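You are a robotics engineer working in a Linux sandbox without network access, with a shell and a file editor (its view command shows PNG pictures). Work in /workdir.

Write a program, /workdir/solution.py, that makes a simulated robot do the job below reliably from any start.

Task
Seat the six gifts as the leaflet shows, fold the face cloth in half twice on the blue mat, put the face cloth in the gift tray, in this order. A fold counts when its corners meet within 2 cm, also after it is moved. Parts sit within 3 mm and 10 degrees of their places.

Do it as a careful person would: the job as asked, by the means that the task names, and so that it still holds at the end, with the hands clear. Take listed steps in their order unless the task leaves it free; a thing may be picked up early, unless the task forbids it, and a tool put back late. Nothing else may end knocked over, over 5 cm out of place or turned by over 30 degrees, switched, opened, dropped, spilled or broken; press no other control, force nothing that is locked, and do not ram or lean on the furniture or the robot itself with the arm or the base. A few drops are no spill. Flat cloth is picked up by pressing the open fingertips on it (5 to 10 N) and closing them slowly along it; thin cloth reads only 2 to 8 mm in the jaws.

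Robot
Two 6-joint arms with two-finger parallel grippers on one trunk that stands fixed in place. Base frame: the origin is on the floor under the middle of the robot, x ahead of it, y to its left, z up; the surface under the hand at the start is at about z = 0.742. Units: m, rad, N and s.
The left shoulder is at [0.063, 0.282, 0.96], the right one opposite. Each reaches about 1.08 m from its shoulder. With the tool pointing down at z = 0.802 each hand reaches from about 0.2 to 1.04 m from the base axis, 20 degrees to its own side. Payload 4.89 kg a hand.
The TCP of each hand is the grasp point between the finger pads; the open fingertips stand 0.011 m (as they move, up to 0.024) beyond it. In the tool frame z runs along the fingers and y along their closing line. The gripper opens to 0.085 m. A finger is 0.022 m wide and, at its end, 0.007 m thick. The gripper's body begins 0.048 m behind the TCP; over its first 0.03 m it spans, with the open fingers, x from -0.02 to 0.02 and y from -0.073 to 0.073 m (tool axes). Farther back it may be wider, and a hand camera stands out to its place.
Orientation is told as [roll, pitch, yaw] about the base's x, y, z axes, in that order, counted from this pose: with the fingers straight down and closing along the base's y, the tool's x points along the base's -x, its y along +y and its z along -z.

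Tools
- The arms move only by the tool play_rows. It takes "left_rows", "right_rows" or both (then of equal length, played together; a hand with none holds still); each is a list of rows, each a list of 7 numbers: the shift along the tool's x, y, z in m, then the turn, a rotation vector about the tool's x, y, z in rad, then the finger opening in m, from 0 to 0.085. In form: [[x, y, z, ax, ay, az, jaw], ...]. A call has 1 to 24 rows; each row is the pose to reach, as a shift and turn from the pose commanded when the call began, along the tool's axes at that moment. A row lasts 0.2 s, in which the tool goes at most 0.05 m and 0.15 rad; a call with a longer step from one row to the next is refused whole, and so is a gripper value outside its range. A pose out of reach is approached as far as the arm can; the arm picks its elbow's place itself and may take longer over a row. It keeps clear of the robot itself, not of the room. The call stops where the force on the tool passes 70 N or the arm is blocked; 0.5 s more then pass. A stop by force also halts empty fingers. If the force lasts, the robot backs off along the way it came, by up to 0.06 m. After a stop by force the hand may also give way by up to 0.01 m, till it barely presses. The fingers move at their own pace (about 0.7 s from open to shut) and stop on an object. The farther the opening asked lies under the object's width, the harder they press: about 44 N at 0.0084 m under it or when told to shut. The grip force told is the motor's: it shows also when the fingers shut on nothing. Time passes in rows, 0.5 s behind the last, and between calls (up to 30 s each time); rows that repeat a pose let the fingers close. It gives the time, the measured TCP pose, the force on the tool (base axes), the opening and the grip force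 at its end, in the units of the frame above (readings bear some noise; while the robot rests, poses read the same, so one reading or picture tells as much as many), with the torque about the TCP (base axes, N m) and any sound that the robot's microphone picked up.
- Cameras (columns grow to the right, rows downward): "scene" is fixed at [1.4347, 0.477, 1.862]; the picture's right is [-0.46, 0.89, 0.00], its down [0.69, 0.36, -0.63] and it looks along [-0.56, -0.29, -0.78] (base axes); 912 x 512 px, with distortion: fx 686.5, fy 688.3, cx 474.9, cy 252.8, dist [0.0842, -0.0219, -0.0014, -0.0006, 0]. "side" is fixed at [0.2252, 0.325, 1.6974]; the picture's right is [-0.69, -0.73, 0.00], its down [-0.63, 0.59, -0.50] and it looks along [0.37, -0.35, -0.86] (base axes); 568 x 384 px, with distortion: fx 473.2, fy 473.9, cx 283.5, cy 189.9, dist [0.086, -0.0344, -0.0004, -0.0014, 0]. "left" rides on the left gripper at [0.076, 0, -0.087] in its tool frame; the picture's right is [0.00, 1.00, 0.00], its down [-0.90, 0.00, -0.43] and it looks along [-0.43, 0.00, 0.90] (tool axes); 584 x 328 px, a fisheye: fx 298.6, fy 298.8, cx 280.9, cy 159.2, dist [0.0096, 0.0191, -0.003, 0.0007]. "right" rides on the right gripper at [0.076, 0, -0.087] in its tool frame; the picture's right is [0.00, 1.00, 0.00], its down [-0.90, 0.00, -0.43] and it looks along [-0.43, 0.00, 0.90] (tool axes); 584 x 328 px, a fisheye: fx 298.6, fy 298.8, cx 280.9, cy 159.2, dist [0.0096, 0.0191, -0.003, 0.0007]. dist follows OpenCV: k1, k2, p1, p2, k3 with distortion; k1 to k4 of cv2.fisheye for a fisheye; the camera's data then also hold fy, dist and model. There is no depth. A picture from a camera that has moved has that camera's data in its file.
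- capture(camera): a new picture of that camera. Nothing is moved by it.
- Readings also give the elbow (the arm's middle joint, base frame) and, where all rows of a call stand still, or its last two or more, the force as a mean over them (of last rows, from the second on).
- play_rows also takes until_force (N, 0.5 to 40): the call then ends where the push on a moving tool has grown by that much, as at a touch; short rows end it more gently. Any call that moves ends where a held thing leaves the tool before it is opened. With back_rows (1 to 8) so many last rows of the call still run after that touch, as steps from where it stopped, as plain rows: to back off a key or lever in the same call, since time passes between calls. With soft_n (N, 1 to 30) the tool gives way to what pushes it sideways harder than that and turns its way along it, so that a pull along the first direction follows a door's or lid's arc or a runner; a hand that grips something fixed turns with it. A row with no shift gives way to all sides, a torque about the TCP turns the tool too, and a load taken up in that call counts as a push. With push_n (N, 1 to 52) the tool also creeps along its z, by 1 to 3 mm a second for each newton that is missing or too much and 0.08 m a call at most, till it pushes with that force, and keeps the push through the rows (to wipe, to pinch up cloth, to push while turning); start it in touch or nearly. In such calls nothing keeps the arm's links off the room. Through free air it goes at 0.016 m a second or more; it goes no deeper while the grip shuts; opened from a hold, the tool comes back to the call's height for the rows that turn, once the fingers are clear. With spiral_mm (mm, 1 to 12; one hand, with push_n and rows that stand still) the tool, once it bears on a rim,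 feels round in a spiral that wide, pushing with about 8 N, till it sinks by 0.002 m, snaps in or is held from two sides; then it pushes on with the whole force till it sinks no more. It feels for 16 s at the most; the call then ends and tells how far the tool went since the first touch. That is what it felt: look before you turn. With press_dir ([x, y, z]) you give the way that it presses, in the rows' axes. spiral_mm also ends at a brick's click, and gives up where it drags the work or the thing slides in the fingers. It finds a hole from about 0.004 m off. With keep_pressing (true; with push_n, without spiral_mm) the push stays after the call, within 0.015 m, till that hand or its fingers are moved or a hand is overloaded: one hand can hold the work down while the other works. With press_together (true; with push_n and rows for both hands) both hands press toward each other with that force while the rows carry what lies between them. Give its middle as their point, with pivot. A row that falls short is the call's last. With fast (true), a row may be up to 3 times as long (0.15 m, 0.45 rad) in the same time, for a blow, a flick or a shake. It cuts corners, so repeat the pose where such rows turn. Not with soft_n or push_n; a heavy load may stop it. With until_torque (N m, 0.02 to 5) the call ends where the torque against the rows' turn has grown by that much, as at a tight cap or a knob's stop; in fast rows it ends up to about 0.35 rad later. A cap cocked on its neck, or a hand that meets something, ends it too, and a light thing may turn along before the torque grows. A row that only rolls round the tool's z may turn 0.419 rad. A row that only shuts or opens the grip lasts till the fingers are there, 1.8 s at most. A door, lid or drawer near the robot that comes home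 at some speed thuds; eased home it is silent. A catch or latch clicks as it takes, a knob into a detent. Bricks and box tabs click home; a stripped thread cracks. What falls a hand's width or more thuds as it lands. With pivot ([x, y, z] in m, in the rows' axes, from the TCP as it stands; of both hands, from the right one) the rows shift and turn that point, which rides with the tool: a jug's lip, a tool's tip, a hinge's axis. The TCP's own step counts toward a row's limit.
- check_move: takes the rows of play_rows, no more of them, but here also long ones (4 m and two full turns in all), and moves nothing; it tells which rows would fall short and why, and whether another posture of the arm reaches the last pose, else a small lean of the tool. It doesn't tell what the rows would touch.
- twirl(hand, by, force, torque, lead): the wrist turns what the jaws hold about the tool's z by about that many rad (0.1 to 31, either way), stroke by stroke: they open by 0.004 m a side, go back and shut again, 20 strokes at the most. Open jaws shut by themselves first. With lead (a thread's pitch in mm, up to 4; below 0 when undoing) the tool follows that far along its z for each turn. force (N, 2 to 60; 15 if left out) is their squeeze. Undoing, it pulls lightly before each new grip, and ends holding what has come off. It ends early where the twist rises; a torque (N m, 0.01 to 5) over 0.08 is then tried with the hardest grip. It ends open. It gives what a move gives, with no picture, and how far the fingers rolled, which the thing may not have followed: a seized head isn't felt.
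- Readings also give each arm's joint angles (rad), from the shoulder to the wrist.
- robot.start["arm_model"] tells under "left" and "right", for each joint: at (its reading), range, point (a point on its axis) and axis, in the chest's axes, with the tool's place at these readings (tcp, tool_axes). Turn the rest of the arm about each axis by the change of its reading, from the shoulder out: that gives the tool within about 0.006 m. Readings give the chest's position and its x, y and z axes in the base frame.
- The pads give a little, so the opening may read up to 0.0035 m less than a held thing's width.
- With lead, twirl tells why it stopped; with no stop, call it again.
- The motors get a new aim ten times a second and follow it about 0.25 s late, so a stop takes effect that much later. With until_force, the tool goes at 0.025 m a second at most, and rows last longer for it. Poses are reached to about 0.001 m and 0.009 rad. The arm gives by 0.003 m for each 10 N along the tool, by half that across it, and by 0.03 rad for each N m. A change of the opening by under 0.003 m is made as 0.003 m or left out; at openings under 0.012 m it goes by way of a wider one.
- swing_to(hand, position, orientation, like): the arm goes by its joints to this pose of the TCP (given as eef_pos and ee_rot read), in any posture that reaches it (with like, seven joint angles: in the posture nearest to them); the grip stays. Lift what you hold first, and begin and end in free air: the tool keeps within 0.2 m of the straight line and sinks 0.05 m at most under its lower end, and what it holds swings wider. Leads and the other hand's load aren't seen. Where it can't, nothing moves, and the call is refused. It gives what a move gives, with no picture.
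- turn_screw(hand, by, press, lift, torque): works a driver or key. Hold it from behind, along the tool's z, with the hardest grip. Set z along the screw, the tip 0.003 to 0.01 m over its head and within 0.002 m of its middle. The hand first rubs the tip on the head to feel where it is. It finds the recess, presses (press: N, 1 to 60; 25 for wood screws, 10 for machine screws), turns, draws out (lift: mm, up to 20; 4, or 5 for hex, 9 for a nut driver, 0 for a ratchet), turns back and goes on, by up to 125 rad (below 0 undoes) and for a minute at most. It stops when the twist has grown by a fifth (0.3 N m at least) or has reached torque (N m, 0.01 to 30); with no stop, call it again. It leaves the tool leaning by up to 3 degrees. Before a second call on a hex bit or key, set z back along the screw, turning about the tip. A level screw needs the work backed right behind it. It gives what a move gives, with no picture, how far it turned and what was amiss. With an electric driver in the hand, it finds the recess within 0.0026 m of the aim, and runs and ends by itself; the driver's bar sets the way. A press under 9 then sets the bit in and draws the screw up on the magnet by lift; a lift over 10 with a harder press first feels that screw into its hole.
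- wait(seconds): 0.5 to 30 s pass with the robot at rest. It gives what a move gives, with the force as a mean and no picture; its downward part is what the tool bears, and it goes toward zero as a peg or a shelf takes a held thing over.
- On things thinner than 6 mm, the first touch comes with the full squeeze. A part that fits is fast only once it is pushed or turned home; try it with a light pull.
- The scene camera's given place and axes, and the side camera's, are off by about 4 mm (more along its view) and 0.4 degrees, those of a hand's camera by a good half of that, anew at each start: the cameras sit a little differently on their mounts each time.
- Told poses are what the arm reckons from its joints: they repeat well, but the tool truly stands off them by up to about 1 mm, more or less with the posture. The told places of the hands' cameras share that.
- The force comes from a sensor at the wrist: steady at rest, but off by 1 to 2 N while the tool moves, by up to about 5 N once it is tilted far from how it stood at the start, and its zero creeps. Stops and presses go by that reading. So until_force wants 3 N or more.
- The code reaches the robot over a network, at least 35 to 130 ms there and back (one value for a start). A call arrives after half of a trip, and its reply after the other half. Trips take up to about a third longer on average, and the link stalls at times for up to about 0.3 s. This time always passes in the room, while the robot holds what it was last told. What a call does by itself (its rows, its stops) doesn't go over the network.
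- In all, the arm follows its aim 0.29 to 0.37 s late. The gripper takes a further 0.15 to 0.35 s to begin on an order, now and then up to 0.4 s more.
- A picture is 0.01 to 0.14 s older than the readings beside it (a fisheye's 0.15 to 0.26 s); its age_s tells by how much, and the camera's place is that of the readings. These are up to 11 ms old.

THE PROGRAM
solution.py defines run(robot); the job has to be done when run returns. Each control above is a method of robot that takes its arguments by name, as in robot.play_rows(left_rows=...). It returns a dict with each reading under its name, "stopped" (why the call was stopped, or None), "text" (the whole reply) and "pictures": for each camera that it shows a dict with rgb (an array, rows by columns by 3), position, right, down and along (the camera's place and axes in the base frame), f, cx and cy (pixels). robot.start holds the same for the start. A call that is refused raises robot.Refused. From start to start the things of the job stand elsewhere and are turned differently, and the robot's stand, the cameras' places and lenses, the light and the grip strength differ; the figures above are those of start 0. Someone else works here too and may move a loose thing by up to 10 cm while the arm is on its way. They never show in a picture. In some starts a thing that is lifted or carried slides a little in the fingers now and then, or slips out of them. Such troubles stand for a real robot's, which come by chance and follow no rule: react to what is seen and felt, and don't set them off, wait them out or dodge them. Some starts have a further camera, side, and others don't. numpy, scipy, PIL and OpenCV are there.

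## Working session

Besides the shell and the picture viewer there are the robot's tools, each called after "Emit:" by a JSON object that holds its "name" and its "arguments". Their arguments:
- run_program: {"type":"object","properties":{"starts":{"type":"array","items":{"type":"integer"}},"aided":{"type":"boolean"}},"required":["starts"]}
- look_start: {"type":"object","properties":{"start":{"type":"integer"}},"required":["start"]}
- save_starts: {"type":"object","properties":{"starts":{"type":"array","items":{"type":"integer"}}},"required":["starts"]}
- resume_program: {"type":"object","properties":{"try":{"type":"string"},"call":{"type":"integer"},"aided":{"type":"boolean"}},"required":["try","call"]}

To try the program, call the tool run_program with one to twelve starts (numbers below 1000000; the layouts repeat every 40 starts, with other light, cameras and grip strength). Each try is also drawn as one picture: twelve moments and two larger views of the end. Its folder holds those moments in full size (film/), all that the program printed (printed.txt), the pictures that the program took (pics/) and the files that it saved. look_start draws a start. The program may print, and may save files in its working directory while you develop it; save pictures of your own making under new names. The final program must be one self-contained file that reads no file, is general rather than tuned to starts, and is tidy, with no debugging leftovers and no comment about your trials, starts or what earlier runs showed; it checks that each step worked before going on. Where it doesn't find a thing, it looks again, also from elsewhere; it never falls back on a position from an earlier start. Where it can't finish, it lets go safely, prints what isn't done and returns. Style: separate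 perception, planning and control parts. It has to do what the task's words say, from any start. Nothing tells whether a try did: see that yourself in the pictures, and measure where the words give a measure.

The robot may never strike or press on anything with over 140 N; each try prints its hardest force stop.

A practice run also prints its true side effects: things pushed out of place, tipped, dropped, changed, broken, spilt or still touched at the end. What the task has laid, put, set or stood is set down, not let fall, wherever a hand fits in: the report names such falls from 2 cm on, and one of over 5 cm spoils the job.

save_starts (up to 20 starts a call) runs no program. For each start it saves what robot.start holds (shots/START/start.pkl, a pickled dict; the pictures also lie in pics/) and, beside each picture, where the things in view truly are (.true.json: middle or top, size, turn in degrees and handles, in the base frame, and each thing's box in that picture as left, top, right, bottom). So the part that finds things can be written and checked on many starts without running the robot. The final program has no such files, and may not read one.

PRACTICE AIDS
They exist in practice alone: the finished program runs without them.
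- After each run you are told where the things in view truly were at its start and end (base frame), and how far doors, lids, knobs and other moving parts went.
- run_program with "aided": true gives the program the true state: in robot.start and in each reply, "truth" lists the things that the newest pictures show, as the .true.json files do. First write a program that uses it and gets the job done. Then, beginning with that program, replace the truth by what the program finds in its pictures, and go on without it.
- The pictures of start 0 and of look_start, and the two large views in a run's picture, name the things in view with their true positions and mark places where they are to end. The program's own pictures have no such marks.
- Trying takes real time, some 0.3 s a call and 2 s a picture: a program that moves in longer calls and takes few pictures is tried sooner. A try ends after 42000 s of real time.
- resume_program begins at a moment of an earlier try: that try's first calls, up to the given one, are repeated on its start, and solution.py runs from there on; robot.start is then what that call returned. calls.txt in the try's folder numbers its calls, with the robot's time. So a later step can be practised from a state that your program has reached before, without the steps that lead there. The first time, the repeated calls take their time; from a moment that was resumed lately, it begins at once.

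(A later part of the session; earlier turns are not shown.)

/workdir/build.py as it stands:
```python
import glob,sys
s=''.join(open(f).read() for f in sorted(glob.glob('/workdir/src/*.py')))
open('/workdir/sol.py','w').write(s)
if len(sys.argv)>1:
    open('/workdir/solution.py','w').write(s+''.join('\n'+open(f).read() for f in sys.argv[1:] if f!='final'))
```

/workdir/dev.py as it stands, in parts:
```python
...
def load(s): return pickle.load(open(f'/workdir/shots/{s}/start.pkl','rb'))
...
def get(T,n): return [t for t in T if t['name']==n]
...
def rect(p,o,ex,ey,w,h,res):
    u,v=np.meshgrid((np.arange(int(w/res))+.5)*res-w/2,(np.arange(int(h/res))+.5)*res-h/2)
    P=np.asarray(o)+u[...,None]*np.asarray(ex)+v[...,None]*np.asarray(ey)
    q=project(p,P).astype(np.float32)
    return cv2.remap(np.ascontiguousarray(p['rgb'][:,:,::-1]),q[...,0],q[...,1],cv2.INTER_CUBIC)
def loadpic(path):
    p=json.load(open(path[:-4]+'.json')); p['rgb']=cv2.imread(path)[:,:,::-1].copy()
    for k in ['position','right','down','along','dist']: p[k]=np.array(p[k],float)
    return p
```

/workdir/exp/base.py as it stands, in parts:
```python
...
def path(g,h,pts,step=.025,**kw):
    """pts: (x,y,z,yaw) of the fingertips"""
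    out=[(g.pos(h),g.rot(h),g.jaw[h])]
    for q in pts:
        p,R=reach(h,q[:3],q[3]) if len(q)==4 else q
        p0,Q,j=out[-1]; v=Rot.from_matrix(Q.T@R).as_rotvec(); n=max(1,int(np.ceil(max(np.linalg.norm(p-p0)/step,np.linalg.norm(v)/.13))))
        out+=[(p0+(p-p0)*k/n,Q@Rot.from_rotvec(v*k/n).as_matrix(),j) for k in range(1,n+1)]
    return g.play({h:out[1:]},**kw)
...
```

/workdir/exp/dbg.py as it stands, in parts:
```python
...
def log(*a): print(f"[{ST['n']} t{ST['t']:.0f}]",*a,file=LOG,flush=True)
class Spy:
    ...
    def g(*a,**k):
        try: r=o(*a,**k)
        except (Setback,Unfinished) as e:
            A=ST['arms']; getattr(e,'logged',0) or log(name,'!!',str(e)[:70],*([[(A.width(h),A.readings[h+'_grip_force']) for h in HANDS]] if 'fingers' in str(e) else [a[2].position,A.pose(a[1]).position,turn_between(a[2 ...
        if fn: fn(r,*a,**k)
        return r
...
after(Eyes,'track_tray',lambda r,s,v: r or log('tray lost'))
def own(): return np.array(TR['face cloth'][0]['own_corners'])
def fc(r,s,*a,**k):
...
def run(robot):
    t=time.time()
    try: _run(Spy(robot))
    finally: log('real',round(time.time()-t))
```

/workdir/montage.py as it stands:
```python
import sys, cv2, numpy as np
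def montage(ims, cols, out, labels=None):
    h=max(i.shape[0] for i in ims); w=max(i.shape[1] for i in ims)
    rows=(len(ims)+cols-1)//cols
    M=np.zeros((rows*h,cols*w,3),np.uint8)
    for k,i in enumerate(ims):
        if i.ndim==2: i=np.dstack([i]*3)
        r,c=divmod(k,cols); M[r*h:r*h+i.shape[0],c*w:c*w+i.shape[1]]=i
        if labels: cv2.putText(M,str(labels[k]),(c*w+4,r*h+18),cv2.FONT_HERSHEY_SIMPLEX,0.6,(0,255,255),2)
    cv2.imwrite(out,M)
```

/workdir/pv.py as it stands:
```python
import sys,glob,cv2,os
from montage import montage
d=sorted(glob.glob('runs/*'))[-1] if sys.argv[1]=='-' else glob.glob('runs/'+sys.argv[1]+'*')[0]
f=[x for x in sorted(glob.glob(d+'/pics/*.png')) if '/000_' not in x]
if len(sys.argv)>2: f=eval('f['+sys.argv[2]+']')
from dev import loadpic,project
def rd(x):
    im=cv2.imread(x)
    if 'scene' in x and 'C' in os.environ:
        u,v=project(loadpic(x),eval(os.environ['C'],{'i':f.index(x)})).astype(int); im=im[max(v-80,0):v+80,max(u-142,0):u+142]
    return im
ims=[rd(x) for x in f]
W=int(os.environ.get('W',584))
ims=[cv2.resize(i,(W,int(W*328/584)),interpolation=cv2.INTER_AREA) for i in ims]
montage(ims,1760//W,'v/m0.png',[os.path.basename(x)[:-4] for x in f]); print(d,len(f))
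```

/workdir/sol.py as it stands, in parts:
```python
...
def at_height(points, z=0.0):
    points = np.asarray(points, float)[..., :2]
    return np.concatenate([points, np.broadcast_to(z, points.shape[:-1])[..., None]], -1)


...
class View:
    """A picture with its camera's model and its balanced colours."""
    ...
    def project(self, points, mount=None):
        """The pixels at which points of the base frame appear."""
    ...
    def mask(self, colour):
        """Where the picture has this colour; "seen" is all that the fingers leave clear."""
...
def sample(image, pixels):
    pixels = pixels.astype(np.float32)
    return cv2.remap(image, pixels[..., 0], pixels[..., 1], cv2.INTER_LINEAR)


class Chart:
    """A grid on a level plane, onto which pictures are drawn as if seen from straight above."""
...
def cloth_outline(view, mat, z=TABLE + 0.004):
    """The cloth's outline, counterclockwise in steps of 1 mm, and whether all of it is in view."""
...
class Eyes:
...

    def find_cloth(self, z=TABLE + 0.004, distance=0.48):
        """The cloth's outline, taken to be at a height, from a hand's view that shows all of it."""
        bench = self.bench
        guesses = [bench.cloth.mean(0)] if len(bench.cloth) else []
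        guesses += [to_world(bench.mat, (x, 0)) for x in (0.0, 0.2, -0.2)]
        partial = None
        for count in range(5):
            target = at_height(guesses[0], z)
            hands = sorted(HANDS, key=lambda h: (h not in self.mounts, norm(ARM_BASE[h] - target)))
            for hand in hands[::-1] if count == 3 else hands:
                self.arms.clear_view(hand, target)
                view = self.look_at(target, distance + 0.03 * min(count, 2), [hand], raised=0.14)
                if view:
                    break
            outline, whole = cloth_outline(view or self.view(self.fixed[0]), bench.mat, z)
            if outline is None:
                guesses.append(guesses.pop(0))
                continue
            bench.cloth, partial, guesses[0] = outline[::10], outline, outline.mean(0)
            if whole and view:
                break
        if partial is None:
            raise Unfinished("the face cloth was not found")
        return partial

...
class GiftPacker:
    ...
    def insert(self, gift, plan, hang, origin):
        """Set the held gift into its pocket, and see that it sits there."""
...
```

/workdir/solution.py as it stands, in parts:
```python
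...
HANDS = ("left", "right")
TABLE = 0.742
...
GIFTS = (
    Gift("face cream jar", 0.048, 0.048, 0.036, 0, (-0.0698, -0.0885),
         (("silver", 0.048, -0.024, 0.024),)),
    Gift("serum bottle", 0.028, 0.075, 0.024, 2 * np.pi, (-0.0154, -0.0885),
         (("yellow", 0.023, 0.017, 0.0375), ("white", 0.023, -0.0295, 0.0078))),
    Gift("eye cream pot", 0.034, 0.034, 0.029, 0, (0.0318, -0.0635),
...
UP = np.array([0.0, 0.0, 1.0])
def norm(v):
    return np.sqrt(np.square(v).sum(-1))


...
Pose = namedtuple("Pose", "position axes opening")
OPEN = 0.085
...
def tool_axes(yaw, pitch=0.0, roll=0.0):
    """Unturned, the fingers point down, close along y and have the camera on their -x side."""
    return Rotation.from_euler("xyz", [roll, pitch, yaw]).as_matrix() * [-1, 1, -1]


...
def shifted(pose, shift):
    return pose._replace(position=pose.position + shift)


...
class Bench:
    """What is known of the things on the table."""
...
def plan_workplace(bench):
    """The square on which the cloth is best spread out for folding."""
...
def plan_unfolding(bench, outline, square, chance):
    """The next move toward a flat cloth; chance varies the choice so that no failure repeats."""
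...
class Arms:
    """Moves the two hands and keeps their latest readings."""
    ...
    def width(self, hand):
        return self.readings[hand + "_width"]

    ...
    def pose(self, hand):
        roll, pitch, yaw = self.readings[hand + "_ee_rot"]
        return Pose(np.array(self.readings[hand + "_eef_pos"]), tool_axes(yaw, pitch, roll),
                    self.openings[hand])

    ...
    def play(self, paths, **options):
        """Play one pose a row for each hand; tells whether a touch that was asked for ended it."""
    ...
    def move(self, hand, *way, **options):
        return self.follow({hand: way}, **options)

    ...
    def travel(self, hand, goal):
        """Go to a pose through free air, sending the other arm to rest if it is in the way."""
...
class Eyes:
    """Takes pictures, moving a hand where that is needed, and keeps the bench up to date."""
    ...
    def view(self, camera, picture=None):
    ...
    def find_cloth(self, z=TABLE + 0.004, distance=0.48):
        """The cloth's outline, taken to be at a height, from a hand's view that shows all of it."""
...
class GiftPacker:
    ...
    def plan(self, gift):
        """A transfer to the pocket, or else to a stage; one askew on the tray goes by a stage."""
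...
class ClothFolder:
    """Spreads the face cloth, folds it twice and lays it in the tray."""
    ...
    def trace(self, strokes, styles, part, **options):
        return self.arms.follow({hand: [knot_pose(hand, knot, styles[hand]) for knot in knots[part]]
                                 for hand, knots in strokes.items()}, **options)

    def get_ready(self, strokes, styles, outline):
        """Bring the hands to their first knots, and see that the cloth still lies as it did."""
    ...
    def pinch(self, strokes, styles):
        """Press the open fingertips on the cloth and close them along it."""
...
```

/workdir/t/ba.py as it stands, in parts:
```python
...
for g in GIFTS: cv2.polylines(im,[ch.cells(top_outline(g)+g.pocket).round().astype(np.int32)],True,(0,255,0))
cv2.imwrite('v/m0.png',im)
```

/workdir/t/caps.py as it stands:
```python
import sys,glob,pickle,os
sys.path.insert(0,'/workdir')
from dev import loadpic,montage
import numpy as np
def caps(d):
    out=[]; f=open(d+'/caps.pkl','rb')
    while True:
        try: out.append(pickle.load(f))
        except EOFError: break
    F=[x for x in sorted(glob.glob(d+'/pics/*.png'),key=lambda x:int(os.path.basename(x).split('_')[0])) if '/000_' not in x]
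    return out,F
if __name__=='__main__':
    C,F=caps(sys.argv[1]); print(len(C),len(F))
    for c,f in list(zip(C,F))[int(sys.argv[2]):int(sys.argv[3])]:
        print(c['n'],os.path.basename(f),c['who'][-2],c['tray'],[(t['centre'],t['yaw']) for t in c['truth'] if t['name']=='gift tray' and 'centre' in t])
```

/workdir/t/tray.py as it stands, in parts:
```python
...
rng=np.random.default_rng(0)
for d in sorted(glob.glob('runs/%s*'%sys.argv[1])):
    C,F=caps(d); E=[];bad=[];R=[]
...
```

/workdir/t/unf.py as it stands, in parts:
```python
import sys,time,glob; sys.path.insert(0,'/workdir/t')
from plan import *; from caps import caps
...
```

Emit:
{"name": "run_program", "arguments": {"starts": [81,83,87,89,65,71], "aided": true}}

```text
start 81: the program ran to its end; ended at 368 s after 188 calls; force stops 0; side effects: none; picture: runs/023_start81/film.png
truly, at the start (base frame, m): gift tray middle [0.368, 0.004, 0.759], turned -171.0 degrees; face cream jar middle [0.558, -0.081, 0.76], turned 60.0 degrees; serum bottle middle [0.708, 0.085, 0.754], turned 97.0 degrees; eye cream pot middle [0.593, 0.104, 0.756], turned -176.0 degrees; lip balm pot middle [0.745, -0.14, 0.756], turned -174.0 degrees; guest soap middle [0.607, 0.002, 0.754], turned 160.0 degrees; guest soap middle [0.516, 0.036, 0.754], turned 63.0 degrees; face cloth middle [0.885, 0.034, 0.765], its own corners [[0.942, 0.079, 0.745], [0.849, -0.002, 0.748], [0.792, -0.042, 0.745], [0.95, 0.006, 0.762]], 24% lying open; blue mat top [0.619, 0.003, 0.742], turned -173.0 degrees; gift tray top [0.376, -0.048, 0.746], turned -171.0 degrees; gift leaflet middle [0.573, -0.351, 0.873], turned -173.0 degrees; boxed perfume middle [0.846, -0.563, 0.925], turned 104.0 degrees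; boxed perfume middle [0.919, -0.553, 0.925], turned 101.0 degrees; boxed perfume middle [0.854, -0.636, 0.925], turned 101.0 degrees; boxed perfume middle [0.924, -0.627, 0.925], turned 91.0 degrees
truly, at the end (base frame, m): gift tray middle [0.357, 0.009, 0.759], turned -175.0 degrees; face cream jar middle [0.417, 0.103, 0.784], turned 67.0 degrees; serum bottle middle [0.364, 0.098, 0.778], turned -174.0 degrees; eye cream pot middle [0.319, 0.069, 0.78], turned -166.0 degrees; lip balm pot middle [0.315, 0.123, 0.785], turned 148.0 degrees; guest soap middle [0.607, 0.002, 0.754], turned 160.0 degrees; guest soap middle [0.516, 0.036, 0.754], turned 63.0 degrees; face cloth middle [0.885, 0.034, 0.765], its own corners [[0.942, 0.079, 0.745], [0.849, -0.002, 0.748], [0.792, -0.042, 0.745], [0.95, 0.006, 0.762]], 24% lying open; blue mat top [0.619, 0.003, 0.742], turned -173.0 degrees; gift tray top [0.361, -0.044, 0.746], turned -175.0 degrees; gift leaflet middle [0.573, -0.351, 0.873], turned -173.0 degrees
truly, parts that move: mailer right inner wall turns from 90 (shut) to 0 (open) degrees: 0 at the start, 0 to 0 on the way, 0 at the end; mailer right wall top turns from 90 (shut) to 0 (open) degrees: 0 at the start, 0 to 0 on the way, 0 at the end; mailer right front ear turns from 90 (shut) to 0 (open) degrees: -0 at the start, -0 to -0 on the way, -0 at the end; mailer right outer wall turns from 90 (shut) to 0 (open) degrees: -0 at the start, -0 to -0 on the way, -0 at the end
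Not done: the lip balm pot is not seated (the lip balm pot is not where it was)

start 83: the program ran to its end; ended at 462 s after 191 calls; force stops 0; side effects: none; picture: runs/023_start83/film.png
truly, at the start (base frame, m): gift tray middle [0.447, -0.052, 0.759], turned 166.0 degrees; face cream jar middle [0.71, -0.041, 0.76], turned 74.0 degrees; serum bottle middle [0.599, -0.111, 0.754], turned -8.0 degrees; eye cream pot middle [0.715, 0.038, 0.756], turned 50.0 degrees; lip balm pot middle [0.748, -0.204, 0.756], turned -62.0 degrees; guest soap middle [0.668, -0.119, 0.754], turned -171.0 degrees; guest soap middle [0.809, 0.041, 0.754], turned -91.0 degrees; face cloth middle [0.937, -0.096, 0.768], its own corners [[1.009, -0.062, 0.745], [0.897, -0.119, 0.748], [0.835, -0.141, 0.745], [0.984, -0.139, 0.762]], 23% lying open; blue mat top [0.69, -0.09, 0.742], turned 167.0 degrees; gift tray top [0.434, -0.104, 0.746], turned 166.0 degrees; gift leaflet middle [0.459, -0.395, 0.873], turned 167.0 degrees; boxed perfume middle [0.705, -0.7, 0.925], turned 83.0 degrees; boxed perfume middle [0.777, -0.715, 0.925], turned 81.0 degrees; boxed perfume middle [0.687, -0.77, 0.925], turned 81.0 degrees; boxed perfume middle [0.756, -0.787, 0.925], turned 71.0 degrees
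truly, at the end (base frame, m): gift tray middle [0.448, -0.05, 0.759], turned 167.0 degrees; face cream jar middle [0.536, 0.02, 0.784], turned 63.0 degrees; serum bottle middle [0.483, 0.031, 0.778], turned 167.0 degrees; eye cream pot middle [0.432, 0.018, 0.78], turned 37.0 degrees; lip balm pot middle [0.444, 0.068, 0.78], turned -77.0 degrees; guest soap middle [0.388, 0.028, 0.778], turned 167.0 degrees; guest soap middle [0.4, 0.077, 0.778], turned -13.0 degrees; face cloth middle [0.778, -0.124, 0.753], its own corners [[0.909, -0.032, 0.761], [0.751, 0.0, 0.75], [0.715, -0.217, 0.756], [0.848, -0.139, 0.775]], 48% lying open; blue mat top [0.69, -0.09, 0.742], turned 167.0 degrees; gift tray top [0.436, -0.102, 0.746], turned 167.0 degrees; gift leaflet middle [0.459, -0.395, 0.873], turned 167.0 degrees
truly, parts that move: mailer right inner wall turns from 90 (shut) to 0 (open) degrees: 0 at the start, 0 to 0 on the way, 0 at the end; mailer right wall top turns from 90 (shut) to 0 (open) degrees: 0 at the start, 0 to 0 on the way, 0 at the end
Not done: the face cloth could not be spread out

start 87: the program ran to its end; ended at 282 s after 126 calls; force stops 0; side effects: none; picture: runs/023_start87/film.png
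truly, at the start (base frame, m): gift tray middle [0.448, -0.148, 0.759], turned 166.0 degrees; face cream jar middle [0.508, -0.357, 0.76], turned -4.0 degrees; serum bottle middle [0.7, -0.169, 0.754], turned -10.0 degrees; eye cream pot middle [0.818, -0.156, 0.756], turned 164.0 degrees; lip balm pot middle [0.601, -0.169, 0.756], turned 123.0 degrees; guest soap middle [0.592, -0.252, 0.754], turned -164.0 degrees; guest soap middle [0.647, -0.081, 0.754], turned -162.0 degrees; face cloth middle [0.87, -0.251, 0.767], its own corners [[0.942, -0.248, 0.745], [0.824, -0.261, 0.747], [0.761, -0.278, 0.745], [0.905, -0.299, 0.778]], 24% lying open; blue mat top [0.696, -0.226, 0.742], turned 167.0 degrees; gift tray top [0.435, -0.2, 0.746], turned 166.0 degrees; gift leaflet middle [0.581, -0.558, 0.873], turned 166.0 degrees; boxed perfume middle [0.709, -0.835, 0.925], turned 83.0 degrees; boxed perfume middle [0.781, -0.851, 0.925], turned 81.0 degrees; boxed perfume middle [0.691, -0.906, 0.925], turned 81.0 degrees
truly, at the end (base frame, m): gift tray middle [0.448, -0.148, 0.759], turned 166.0 degrees; face cream jar middle [0.454, -0.373, 0.76], turned -4.0 degrees; serum bottle middle [0.7, -0.169, 0.754], turned -10.0 degrees; eye cream pot middle [0.818, -0.156, 0.756], turned 164.0 degrees; lip balm pot middle [0.601, -0.169, 0.756], turned 123.0 degrees; guest soap middle [0.592, -0.252, 0.754], turned -164.0 degrees; guest soap middle [0.647, -0.081, 0.754], turned -162.0 degrees; face cloth middle [0.87, -0.251, 0.767], its own corners [[0.942, -0.248, 0.745], [0.824, -0.261, 0.747], [0.761, -0.278, 0.745], [0.905, -0.299, 0.778]], 24% lying open; blue mat top [0.696, -0.226, 0.742], turned 167.0 degrees; gift tray top [0.435, -0.2, 0.746],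 turned 166.0 degrees; gift leaflet middle [0.581, -0.558, 0.873], turned 166.0 degrees
Not done: the face cream jar is not seated (the face cream jar is not where it was)

start 89: the program ran to its end; ended at 449 s after 194 calls; force stops 0; side effects: none; picture: runs/023_start89/film.png
truly, at the start (base frame, m): gift tray middle [0.388, -0.255, 0.759], turned -169.0 degrees; face cream jar middle [0.57, -0.236, 0.76], turned 121.0 degrees; serum bottle middle [0.677, -0.272, 0.754], turned -20.0 degrees; eye cream pot middle [0.665, -0.17, 0.756], turned 137.0 degrees; lip balm pot middle [0.567, -0.435, 0.756], turned 41.0 degrees; guest soap middle [0.712, -0.357, 0.754], turned -18.0 degrees; guest soap middle [0.589, -0.358, 0.754], turned 156.0 degrees; face cloth middle [0.861, -0.187, 0.767], its own corners [[0.896, -0.123, 0.745], [0.842, -0.235, 0.747], [0.804, -0.292, 0.745], [0.921, -0.187, 0.776]], 24% lying open; blue mat top [0.629, -0.273, 0.742], turned -174.0 degrees; gift tray top [0.398, -0.307, 0.746], turned -169.0 degrees; gift leaflet middle [0.66, -0.608, 0.873], turned -174.0 degrees
truly, at the end (base frame, m): gift tray middle [0.39, -0.254, 0.759], turned -169.0 degrees; face cream jar middle [0.441, -0.154, 0.784], turned 132.0 degrees; serum bottle middle [0.388, -0.165, 0.778], turned -169.0 degrees; eye cream pot middle [0.348, -0.198, 0.78], turned 147.0 degrees; lip balm pot middle [0.338, -0.148, 0.78], turned 52.0 degrees; guest soap middle [0.302, -0.206, 0.778], turned 11.0 degrees; guest soap middle [0.293, -0.158, 0.778], turned -169.0 degrees; face cloth middle [0.718, -0.255, 0.756], its own corners [[0.772, -0.176, 0.745], [0.686, -0.105, 0.751], [0.68, -0.261, 0.745], [0.76, -0.329, 0.745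]], 41% lying open; blue mat top [0.629, -0.273, 0.742], turned -174.0 degrees; gift tray top [0.4, -0.306, 0.746], turned -169.0 degrees; gift leaflet middle [0.66, -0.608, 0.873], turned -174.0 degrees
truly, parts that move: mailer right inner wall turns from 90 (shut) to 0 (open) degrees: 0 at the start, 0 to 0 on the way, 0 at the end; mailer right wall top turns from 90 (shut) to 0 (open) degrees: 0 at the start, 0 to 0 on the way, 0 at the end; mailer right outer wall turns from 90 (shut) to 0 (open) degrees: -0 at the start, -0 to -0 on the way, -0 at the end; mailer right back ear turns from 90 (shut) to 0 (open) degrees: 0 at the start, 0 to 0 on the way, 0 at the end; mailer right front ear turns from 90 (shut) to 0 (open) degrees: -0 at the start, -0 to -0 on the way, -0 at the end
Not done: the face cloth could not be spread out

start 65: the program ran to its end; ended at 239 s after 111 calls; force stops 0; side effects: none; picture: runs/023_start65/film.png
truly, at the start (base frame, m): gift tray middle [0.544, -0.135, 0.759], turned -10.0 degrees; face cream jar middle [0.722, -0.134, 0.76], turned -15.0 degrees; serum bottle middle [0.87, -0.116, 0.754], turned 129.0 degrees; eye cream pot middle [0.806, -0.263, 0.756], turned 47.0 degrees; lip balm pot middle [0.739, 0.004, 0.756], turned 23.0 degrees; guest soap middle [0.876, -0.381, 0.754], turned 38.0 degrees; guest soap middle [0.707, -0.363, 0.754], turned -161.0 degrees; face cloth middle [1.012, -0.177, 0.769], its own corners [[1.08, -0.141, 0.745], [0.971, -0.2, 0.748], [0.911, -0.217, 0.745], [1.057, -0.225, 0.745]], 21% lying open; blue mat top [0.783, -0.187, 0.742], turned 174.0 degrees; gift tray top [0.553, -0.083, 0.746], turned -10.0 degrees; gift leaflet middle [0.651,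 -0.512, 0.873], turned 171.0 degrees
truly, at the end (base frame, m): gift tray middle [0.544, -0.135, 0.759], turned -10.0 degrees; face cream jar middle [0.46, -0.211, 0.784], turned -23.0 degrees; serum bottle middle [0.513, -0.22, 0.778], turned -10.0 degrees; eye cream pot middle [0.564, -0.203, 0.78], turned 37.0 degrees; lip balm pot middle [0.557, -0.253, 0.78], turned 13.0 degrees; guest soap middle [0.876, -0.381, 0.754], turned 38.0 degrees; guest soap middle [0.707, -0.363, 0.754], turned -161.0 degrees; face cloth middle [1.012, -0.177, 0.769], its own corners [[1.08, -0.141, 0.745], [0.971, -0.2, 0.748], [0.911, -0.217, 0.745], [1.057, -0.225, 0.745]], 21% lying open; blue mat top [0.783, -0.187, 0.742], turned 174.0 degrees; gift tray top [0.553, -0.083, 0.746], turned -10.0 degrees; gift leaflet middle [0.651, -0.512, 0.873], turned 171.0 degrees; label feeder middle [1.287, -0.362, 0.777], turned 174.0 degrees; address label middle [1.292, -0.319, 0.815], turned 174.0 degrees; boxed perfume middle [0.873, -0.79, 0.925], turned 91.0 degrees; boxed perfume middle [0.947, -0.797, 0.925], turned 88.0 degrees
Not done: the honey soap is not seated (the right hand fell short)

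start 71: the program ran to its end; ended at 498 s after 199 calls; force stops 0; side effects: none; picture: runs/023_start71/film.png
truly, at the start (base frame, m): gift tray middle [0.518, -0.012, 0.759], turned -170.0 degrees; face cream jar middle [0.699, 0.188, 0.76], turned 75.0 degrees; serum bottle middle [0.709, -0.016, 0.754], turned 22.0 degrees; eye cream pot middle [0.886, -0.011, 0.756], turned -173.0 degrees; lip balm pot middle [0.827, 0.045, 0.756], turned -17.0 degrees; guest soap middle [0.711, 0.085, 0.754], turned 38.0 degrees; guest soap middle [0.84, 0.193, 0.754], turned -15.0 degrees; face cloth middle [0.949, 0.132, 0.768], its own corners [[1.011, 0.189, 0.745], [0.92, 0.094, 0.747], [0.854, 0.055, 0.745], [1.003, 0.099, 0.757]], 24% lying open; blue mat top [0.771, 0.034, 0.742], turned -168.0 degrees; gift tray top [0.528, -0.065, 0.746], turned -170.0 degrees; gift leaflet middle [0.717, -0.319, 0.873], turned -168.0 degrees
truly, at the end (base frame, m): gift tray middle [0.52, -0.012, 0.759], turned -170.0 degrees; face cream jar middle [0.573, 0.087, 0.784], turned 85.0 degrees; serum bottle middle [0.519, 0.077, 0.778], turned -170.0 degrees; eye cream pot middle [0.478, 0.045, 0.78], turned 157.0 degrees; lip balm pot middle [0.468, 0.095, 0.78], turned -6.0 degrees; guest soap middle [0.432, 0.037, 0.778], turned 10.0 degrees; guest soap middle [0.424, 0.086, 0.778], turned 10.0 degrees; face cloth middle [0.768, 0.06, 0.753], its own corners [[0.9, 0.108, 0.75], [0.764, 0.182, 0.755], [0.785, -0.064, 0.745], [0.72, 0.098, 0.745]], 49% lying open; blue mat top [0.771, 0.034, 0.742], turned -168.0 degrees; gift tray top [0.529, -0.064, 0.746], turned -170.0 degrees; gift leaflet middle [0.717, -0.319, 0.873], turned -168.0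 degrees
truly, parts that move: mailer right inner wall turns from 90 (shut) to 0 (open) degrees: 0 at the start, 0 to 0 on the way, 0 at the end
Not done: the face cloth could not be spread out
```

```bash
cd /workdir && cat > lg.sh <<'E'
for d in runs/$1*; do echo "== ${d#runs/}"; grep -v "touch\|  seated\|mount\|  err \|spiral\|STOP\|) err " $d/log.txt | sed 's/ t[0-9]*\]/]/' | cut -c1-${3:-230} | uniq -f1 -c | sed 's/^ *1 //' | head -${2:-30}; done
E
cat > cv.py <<'E'
import sys,glob,os
sys.path.insert(0,'/workdir/t')
from caps import *; from dev import *; from sol import *
rows=[]; S=float(os.environ.get('S',.44)); N=int(os.environ.get('N',7)); px=1760//N
for d in sorted(glob.glob('runs/%s*'%sys.argv[1])):
    C,F=caps(d); row=[]; F=F[-len(C):]
    for i,(c,f) in enumerate(zip(C,F)):
        if 'find_cloth' in c['who'] and os.path.exists(d+'/state%d.pkl'%c['n']):
            p=loadpic(f); t=get(c['truth'] or [],'face cloth'); ol=cloth_outline(View(p,None,c['mount'],c['width']),c['mat'])[0]
            o=np.array([*(ol.min(0)+ol.max(0))/2,.746]); r=S/px; im=rect(p,o,[0,-1,0],[-1,0,0],S,S,r)[:px,:px].copy(); U=lambda k:(int((o[1]-k[1])/r+px/2),int((o[0]-k[0])/r+px/2))
            if t:
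                for j,k in enumerate(t[0]['own_corners']): cv2.circle(im,U(k),2,(0,255,0),-1); cv2.putText(im,str(j),U(k),0,.4,(0,0,0),1)
            cv2.putText(im,d[-3:]+':%d'%c['n'],(2,12),0,.45,(0,255,255),1); row.append(cv2.resize(im,(px,px)))
    row=eval('row[%s]'%(sys.argv[2] if len(sys.argv)>2 else ':'))[:N]
    if row: rows.append(row)
if os.environ.get('FLAT'): a=sum(rows,[]); rows=[a[i:i+N] for i in range(0,len(a),N)]
M=max(map(len,rows)); cv2.imwrite('v/m0.png',np.vstack([np.hstack(r+[np.zeros_like(r[0])]*(M-len(r))) for r in rows]))
E
sh lg.sh 023; N=8 python cv.py 023
```

```text
== 023_start65
[82] seat !! the honey soap is not in the fingers [(0.0853, 0.1), (0.0344, 0.1)]
[87] travel !! the right hand fell short [ 0.9036 -0.3728  0.8635] [ 0.887  -0.3778  0.871 ] 0.013038404270321798 [-0.072, 1.052, 0.0, 0.641, 1.545, 1.705, -0.73] (np.float64(0.026314457011477166), np.float64(0.7344631888463788))
[91] travel !! the right hand fell short [ 0.9036 -0.3728  0.8635] [ 0.887  -0.3779  0.8711] 0.013038404270321798 [-0.072, 1.052, 0.0, 0.641, 1.545, 1.705, -0.73] (np.float64(0.026314457011477166), np.float64(0.7344631888463788))
      4 [95] travel !! the right hand fell short [ 0.9036 -0.3728  0.8635] [ 0.887  -0.3779  0.871 ] 0.013038404270321798 [-0.072, 1.052, 0.0, 0.641, 1.545, 1.705, -0.73] (np.float64(0.026314457011477166), np.float64(0.7344631888463788))
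[111] real 282
== 023_start71
[45] seat !! the eye cream pot is not in the fingers [(0.028, 0.1), (0.0851, 0.1)]
[114] CHECK 6 []
[116] cloth area 0.26 true 0.24 sides [132  77 156  91] diag [206  84] cand 0:32/72° 0:32/131° 2:42/117° 2:2/82°
[121]    pinch [('l', (1, 0.0), 2.4, 2, 34)]
[127] cloth area 0.55 true 0.54 sides [ 27 256 211 208] diag [276 182] cand 3:1/98° 3:109/83° 0:1/99° 2:1/89°
[133] pinch !! the fingers did not get the face cloth [(0.0038, 40.6), (0.0007, 2.3)]
[141] cloth area 0.52 true 0.52 sides [  7 249 207 187] diag [253 180] cand 3:85/132° 3:3/103° 3:110/82° 0:32/130° 2:1/91°
[148]    pinch [('r', (1, 0.0), 3.5, 2, 11), ('l', (1, 0.0), 4.6, 1, 18)]
[155] cloth area 0.39 true 0.37 sides [181 197 211 209] diag [257  30] cand 3:8/107° 1:86/112° 0:7/47° 2:5/70°
[162]    pinch [('r', (1, 0.0), 3.2, 2, 18), ('l', (1, 0.0), 3.8, 0, 9)]
[169] cloth area 0.43 true 0.43 sides [237 238 193 210] diag [248  48] cand 1:12/89° 0:24/125° 0:3/94° 2:31/120° 2:1/84°
[175]    pinch [('l', (1, 0.0), 4.9, 0, 27), ('r', (1, 0.0), 3.8, 2, 20)]
[184] cloth area 0.50 true 0.49 sides [226 247 173 198] diag [290  78] cand 2:38/112° 1:7/107° 0:4/47° 2:35/106° 2:5/110°
[191]    pinch [('r', (1, 0.0), 8.0, 2, 38), ('l', (1, 0.0), 4.6, 1, 8)]
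[199] real 872
== 023_start81
[62] play !! stopped in row 18 (right hand): the held thing left the tool; the comm
[93] seat !! the lip balm pot did not go into its pocket
      5 [115] approach !! the lip balm pot is not where it was
[188] real 422
== 023_start83
[74] seat !! the honey soap is not in the fingers [(0.0853, 0.0), (0.0248, 0.0)]
[116] CHECK 6 []
[118] cloth area 0.25 true 0.23 sides [126  66 150  83] diag [191  90] cand 0:41/97° 2:56/114° 2:2/91°
[123]    pinch [('r', (1, 0.0), 2.7, 2, 32)]
[129] cloth area 0.52 true 0.52 sides [ 20 235 197 210] diag [249 191] cand 0:3/99° 2:2/92° 3:127/105° 3:2/93°
[135]    pinch [('r', (1, 0.0), 4.4, 2, 15), ('l', (1, 0.0), 7.1, 1, 15)]
[142] cloth area 0.46 true 0.45 sides [ 24 238 186 212] diag [250 189] cand 1:98/92° 0:7/72° 2:20/77° 3:2/92°
[148]    pinch [('l', (1, 0.0), 8.2, 0, 17), ('r', (1, 0.0), 6.8, 2, 19)]
[155] cloth area 0.41 true 0.40 sides [ 16 241 155 191] diag [252 185] cand 0:16/66° 2:43/85° 3:2/95° 0:98/88°
[161]    pinch [('l', (1, 0.0), 7.5, 1, 15), ('r', (1, 0.0), 6.8, 2, 16)]
[168] cloth area 0.33 true 0.33 sides [  7 207 152 162] diag [207 158] cand 0:16/107° 2:18/98° 3:1/96° 1:92/98°
[173]    pinch [('r', (1, 0.0), 8.8, 2, 14)]
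[179] cloth area 0.27 true 0.42 sides [160 221 161 128] diag [281 155] cand 0:30/13° 1:75/43° 1:11/1° 1:27/136° 2:51/158° 2:9/46° 2:24/106° 3:30/61° 3:57/132° 3:79/162° 2:69/163° 3:82/143° 3:71/127° 3:32/130° 3:24/71° 0:1/7°
[184]    pinch [('r', (-1, 0.0), 10.5, 2, 12)]
[191] real 857
== 023_start87
[13] seat !! a finger met something
      6 [32] approach !! the face cream jar is not where it was
[126] real 295
== 023_start89
[117] CHECK 6 []
[119] cloth area 0.24 true 0.24 sides [124  69 160  75] diag [192  97] cand 3:36/72° 0:47/62° 2:47/105° 2:0/88°
[124]    pinch [('r', (-1, 0.0), 3.2, 2, 33)]
[130] cloth area 0.55 true 0.53 sides [ 49 242 193 174] diag [281 169] cand 0:74/113° 0:3/90° 1:4/115° 2:0/90°
[136]    pinch [('r', (1, 0.0), 4.0, 2, 13), ('l', (1, 0.0), 4.4, 1, 9)]
[143] cloth area 0.45 true 0.46 sides [ 29 242 197 208] diag [270 184] cand 2:17/85° 3:8/59° 3:32/19° 3:40/135° 3:54/137° 1:94/97° 0:0/87°
[149]    pinch [('l', (1, 0.3), 3.2, 0, 7), ('r', (-1, -0.15), 7.2, 3, 46)]
[150] play !! stopped in row 18 (left hand): the held thing left the tool; the comma
[161] cloth area 0.24 true 0.27 sides [105 104  87  79] diag [150 106] cand 2:28/81° 3:35/79° 3:35/62° 3:40/86° 0:6/40° 0:27/71° 0:80/90° 1:35/104° 2:5/129°
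[166] pinch !! the fingers did not get the face cloth [(0.0851, 0.0), (0.0, 29.8)]
[171] cloth area 0.25 true 0.27 sides [105 104  87  83] diag [151 109] cand 2:38/82° 3:37/84° 3:31/86° 3:24/99° 0:6/63° 0:17/75° 0:78/91° 1:36/100° 2:9/129°
[176]    pinch [('r', (1, 0.0), 2.9, 0, 60)]
[177] play !! stopped in row 4 (right hand): the held thing left the tool; the comma
[182] cloth area 0.19 true 0.28 sides [105 104  86  83] diag [150 111] cand 2:37/83° 3:40/113° 3:35/154° 0:3/32° 0:18/69° 0:77/93° 1:35/106° 2:9/127°
[187]    pinch [('r', (-1, 0.0), 6.5, 2, 30)]
[194] real 742
```

View /workdir/v/m0.png

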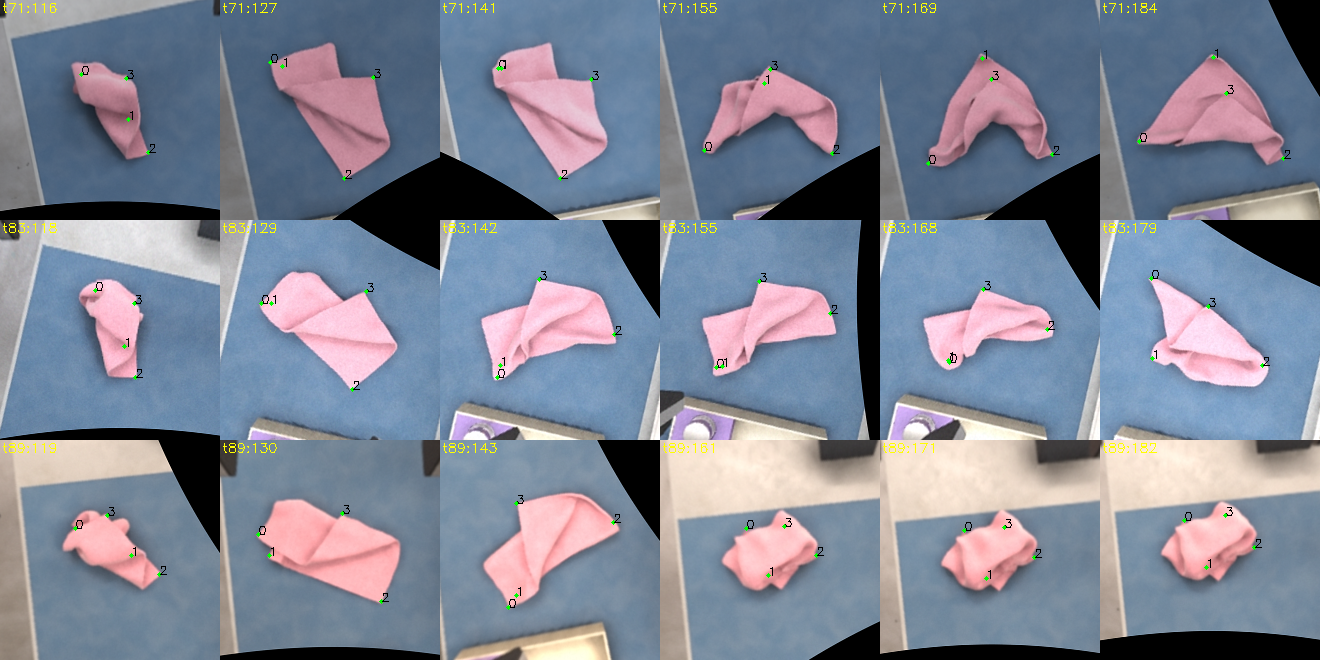

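```bash
cd /workdir && cat > cz.py <<'E'
import sys,glob,os
sys.path.insert(0,'/workdir/t')
from caps import *; from dev import *; from sol import *
ims=[];L=[]
for a in sys.argv[1:]:
    r,s,n=a.split(':'); d='runs/%s_start%s'%(r,s); C,F=caps(d); F=F[-len(C):]; i=[c['n'] for c in C].index(int(n)); c=C[i]
    v=View(loadpic(F[i]),None,c['mount'],c['width']); ol=cloth_outline(v,c['mat'])[0]; o=(ol.min(0)+ol.max(0))/2
    ch=Chart((*o,0),(.32,.32),.00056); P=ch.points.transpose(1,0,2)[::-1,::-1]; px=v.project(at_height(P,.746)); g=sample(np.log(v.rgb[...,1]+4),px); m=sample(v.mask('pink'),px)>.5
    im=np.uint8(np.clip((g-np.median(g[m]))*400+150,0,255)); ims.append(cv2.cvtColor(im,cv2.COLOR_GRAY2BGR)); L.append(a); print(a,(v.origin-[*o,.746]).round(2),np.median(v.rgb[v.mask('pink')>0],0))
montage(ims,3,'v/m0.png',L)
E
python cz.py 023:71:127 023:83:129 023:89:130 023:71:184 023:83:179 023:89:143
```

```text
023:71:127 [-0.12 -0.09  0.46] [188. 132. 148.]
023:83:129 [ 0.08 -0.05  0.48] [254. 200. 221.]
023:89:130 [-0.08 -0.01  0.48] [254. 176. 180.]
023:71:184 [ 0.03 -0.08  0.5 ] [209. 147. 165.]
023:83:179 [ 0.06 -0.02  0.47] [253. 200. 221.]
023:89:143 [ 0.09 -0.04  0.48] [255. 188. 192.]
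```

View /workdir/v/m0.png

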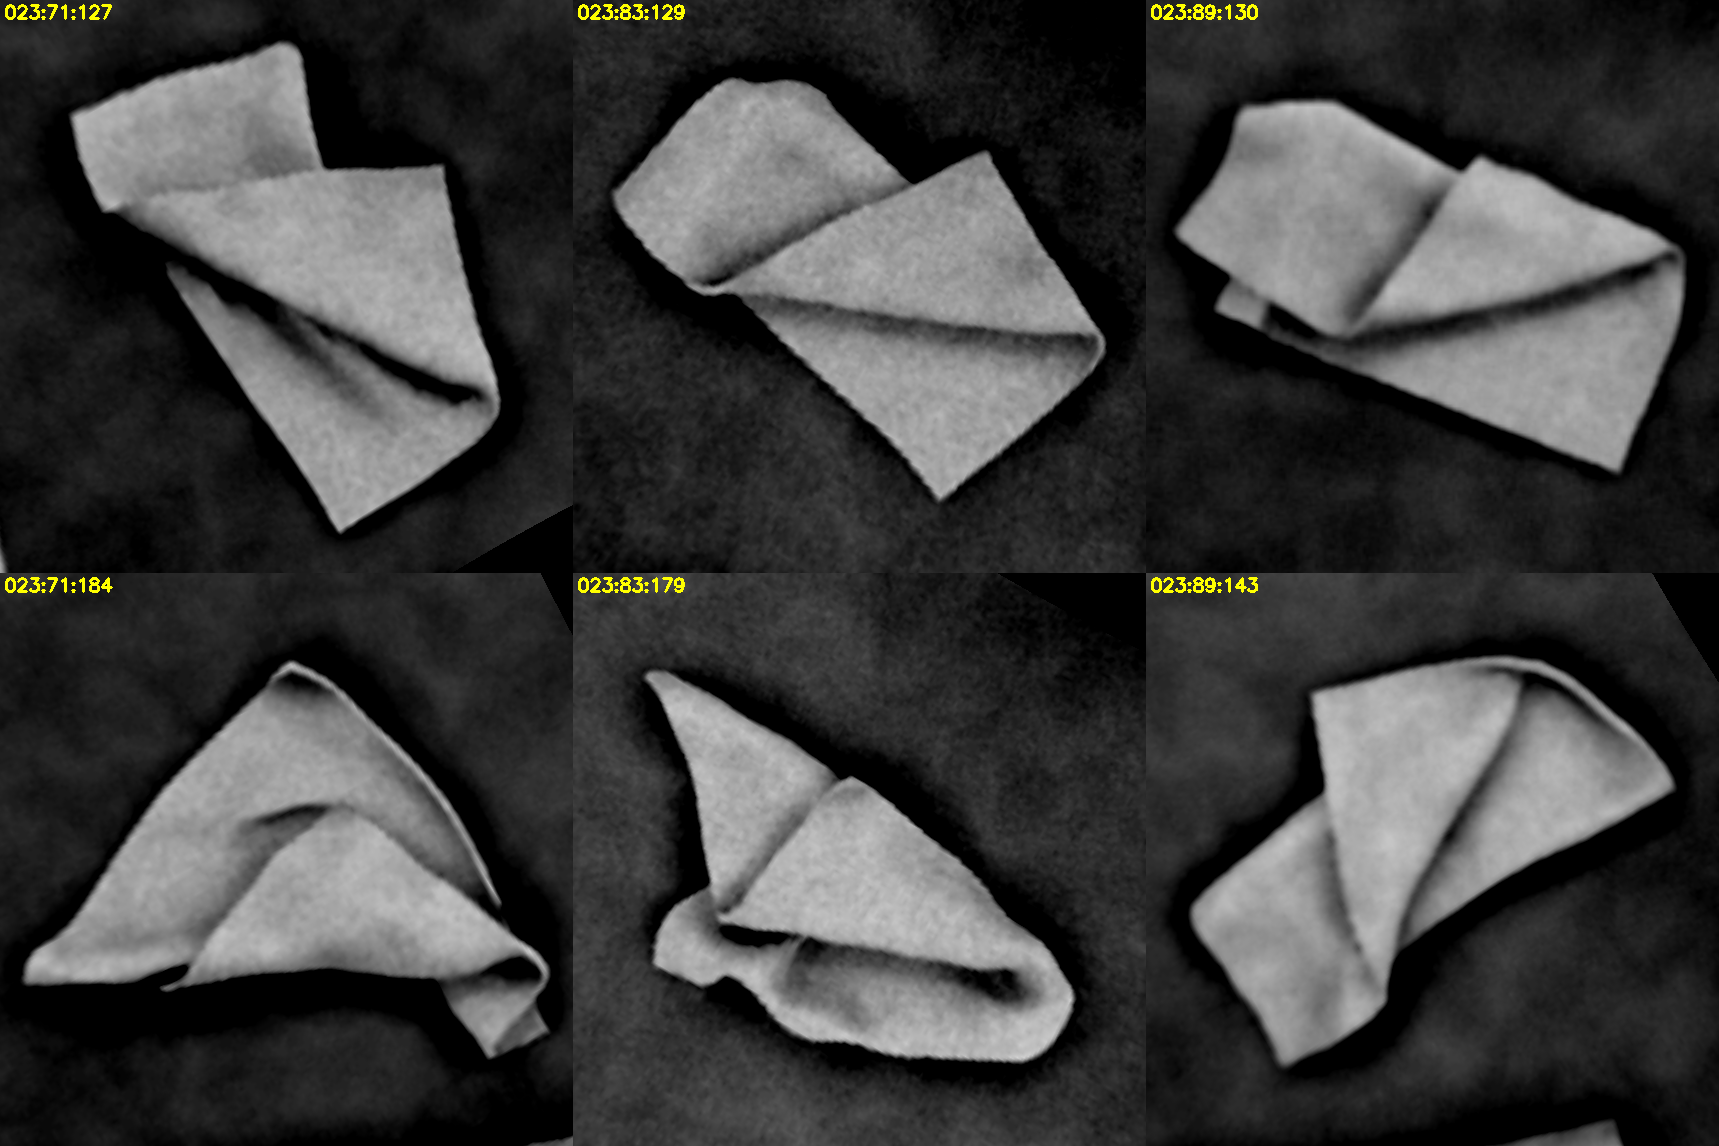

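```bash
cd /workdir && cat > res.py <<'E'
"""python res.py exp/x.py run:start:n ...  -> solution.py that resumes with the pickled benches (picked by robot time)"""
import sys,pickle,subprocess,numpy as np
S={}
for a in sys.argv[2:]:
    r,s,n=a.split(':'); d='runs/%s_start%s'%(r,s); st=pickle.load(open(d+'/state%s.pkl'%n,'rb'))
    t=[float(l.split()[1]) for l in open(d+'/calls.txt') if l.split()[0]==n][0]; st['n']=int(n); S[t]=st
open('exp/_res.py','w').write('from numpy import array\nSTATES=%s\n'%repr(S)+'''
def _run(robot):
    st=STATES[min(STATES,key=lambda t:abs(t-robot.start['time']))]; ST['n']=st['n']
    bench=Bench(); bench.mat,bench.tray,bench.leaflet_sides,bench.cloth=st['mat'],st['tray'],st['leaf'],st['cloth']; bench.seated=set(GIFTS)
    if 'left_width' not in robot.start: robot.start=robot.wait(seconds=.5)
    robot.start=dict(robot.start,pictures={})
    arms=Arms(robot,bench); eyes=Eyes(robot,arms,bench); eyes.mounts=st['mounts']
    trial(ClothFolder(arms,eyes,bench),arms,eyes,bench,st)
''')
subprocess.run(['python','build.py','exp/dbg.py','exp/_res.py',sys.argv[1]])
E
cat > exp/r1.py <<'E'
def trial(f,arms,eyes,bench,st):
    def rep(tag,cam='scene'):
        eyes.view(cam); K=own(); log(tag,'z',((K[:,2]-TABLE)*1000).round(),'sides',(norm(K-np.roll(K,-1,0))*1000).round(),'diag',(norm(K[:2]-K[2:])*1000).round(),arms.width(h),arms.readings[h+'_grip_force'])
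    wp=plan_workplace(bench); o=eyes.find_cloth(); plan=plan_unfolding(bench,o,wp,lambda:0); h=list(plan[0])[0]; g=HANDS[h=='left']
    f.get_ready(*plan,o); f.pinch(*plan); f.trace(*plan,slice(3,4),step=.03)
    p=arms.pose(h)._replace(position=np.array([.75,-.1,1.16])); arms.move(h,p)
    arms.travel(g,Pose(np.array([.55,.2,1.0]),tool_axes(-1.0,-1.5),OPEN)); rep('hang',g)
    for amp,ax in ((.07,UP),(.14,UP),(.1,np.array([0,1,0])),(.1,np.array([1,0,0]))):
        arms.play({h:[shifted(p,ax*amp*k) for k in (1,0,1,0,1,0,0,0,0)]},fast=True); rep('shake',g)
E
python res.py exp/r1.py 023:83:118
```

```text
(no output)
```

Emit:
{"name": "resume_program", "arguments": {"try": "023_start83", "call": 118, "aided": true}}

```text
start 83: the program ran to its end; ended at 290 s after 20 calls; force stops 0; side effects: wj face cloth is still touched; picture: runs/024_start83/film.png
truly, at the start (base frame, m): gift tray middle [0.447, -0.052, 0.759], turned 166.0 degrees; face cream jar middle [0.71, -0.041, 0.76], turned 74.0 degrees; serum bottle middle [0.599, -0.111, 0.754], turned -8.0 degrees; eye cream pot middle [0.715, 0.038, 0.756], turned 50.0 degrees; lip balm pot middle [0.748, -0.204, 0.756], turned -62.0 degrees; guest soap middle [0.668, -0.119, 0.754], turned -171.0 degrees; guest soap middle [0.809, 0.041, 0.754], turned -91.0 degrees; face cloth middle [0.937, -0.096, 0.768], its own corners [[1.009, -0.062, 0.745], [0.897, -0.119, 0.748], [0.835, -0.141, 0.745], [0.984, -0.139, 0.762]], 23% lying open; blue mat top [0.69, -0.09, 0.742], turned 167.0 degrees; gift tray top [0.434, -0.104, 0.746], turned 166.0 degrees; gift leaflet middle [0.459, -0.395, 0.873], turned 167.0 degrees; boxed perfume middle [0.705, -0.7, 0.925], turned 83.0 degrees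; boxed perfume middle [0.777, -0.715, 0.925], turned 81.0 degrees; boxed perfume middle [0.687, -0.77, 0.925], turned 81.0 degrees; boxed perfume middle [0.756, -0.787, 0.925], turned 71.0 degrees
truly, at the end (base frame, m): gift tray middle [0.448, -0.05, 0.759], turned 167.0 degrees; face cream jar middle [0.536, 0.02, 0.784], turned 63.0 degrees; serum bottle middle [0.483, 0.031, 0.778], turned 167.0 degrees; eye cream pot middle [0.432, 0.018, 0.78], turned 37.0 degrees; lip balm pot middle [0.444, 0.068, 0.78], turned -77.0 degrees; guest soap middle [0.388, 0.028, 0.778], turned 167.0 degrees; guest soap middle [0.4, 0.077, 0.778], turned -13.0 degrees; face cloth middle [0.763, -0.042, 1.018], its own corners [[0.788, -0.027, 0.873], [0.735, -0.019, 0.892], [0.667, -0.045, 1.129], [0.792, -0.094, 1.052]], 13% lying open; blue mat top [0.69, -0.09, 0.742], turned 167.0 degrees; gift tray top [0.436, -0.102, 0.746], turned 167.0 degrees
truly, parts that move: mailer right inner wall turns from 90 (shut) to 0 (open) degrees: 0 at the start, 0 to 0 on the way, 0 at the end; mailer right wall top turns from 90 (shut) to 0 (open) degrees: 0 at the start, 0 to 0 on the way, 0 at the end
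```

```bash
cd /workdir && sh lg.sh 024; python pv.py 024 -5:
```

```text
== 024_start83
[120] cloth area 0.24 true 0.23 sides [126  66 150  83] diag [191  90] cand 0:41/101° 2:55/108° 2:0/88° 3:29/131°
[125]    pinch [('r', (1, 0.0), 2.7, 2, 32)]
[130] hang z [117. 137. 374. 297.] sides [ 48. 248. 164. 198.] diag [283. 185.] 0.0027 29.0
[132] shake z [178. 198. 436. 359.] sides [ 49. 248. 170. 199.] diag [283. 189.] 0.0027 28.8
[134] shake z [181. 200. 436. 359.] sides [ 49. 248. 162. 197.] diag [283. 184.] 0.0027 29.0
[136] shake z [135. 154. 391. 314.] sides [ 40. 246. 188. 195.] diag [274. 196.] 0.0027 28.5
[138] shake z [131. 150. 386. 309.] sides [ 58. 248. 159. 191.] diag [285. 185.] 0.0027 29.1
[138] real 77
runs/024_start83 5
```

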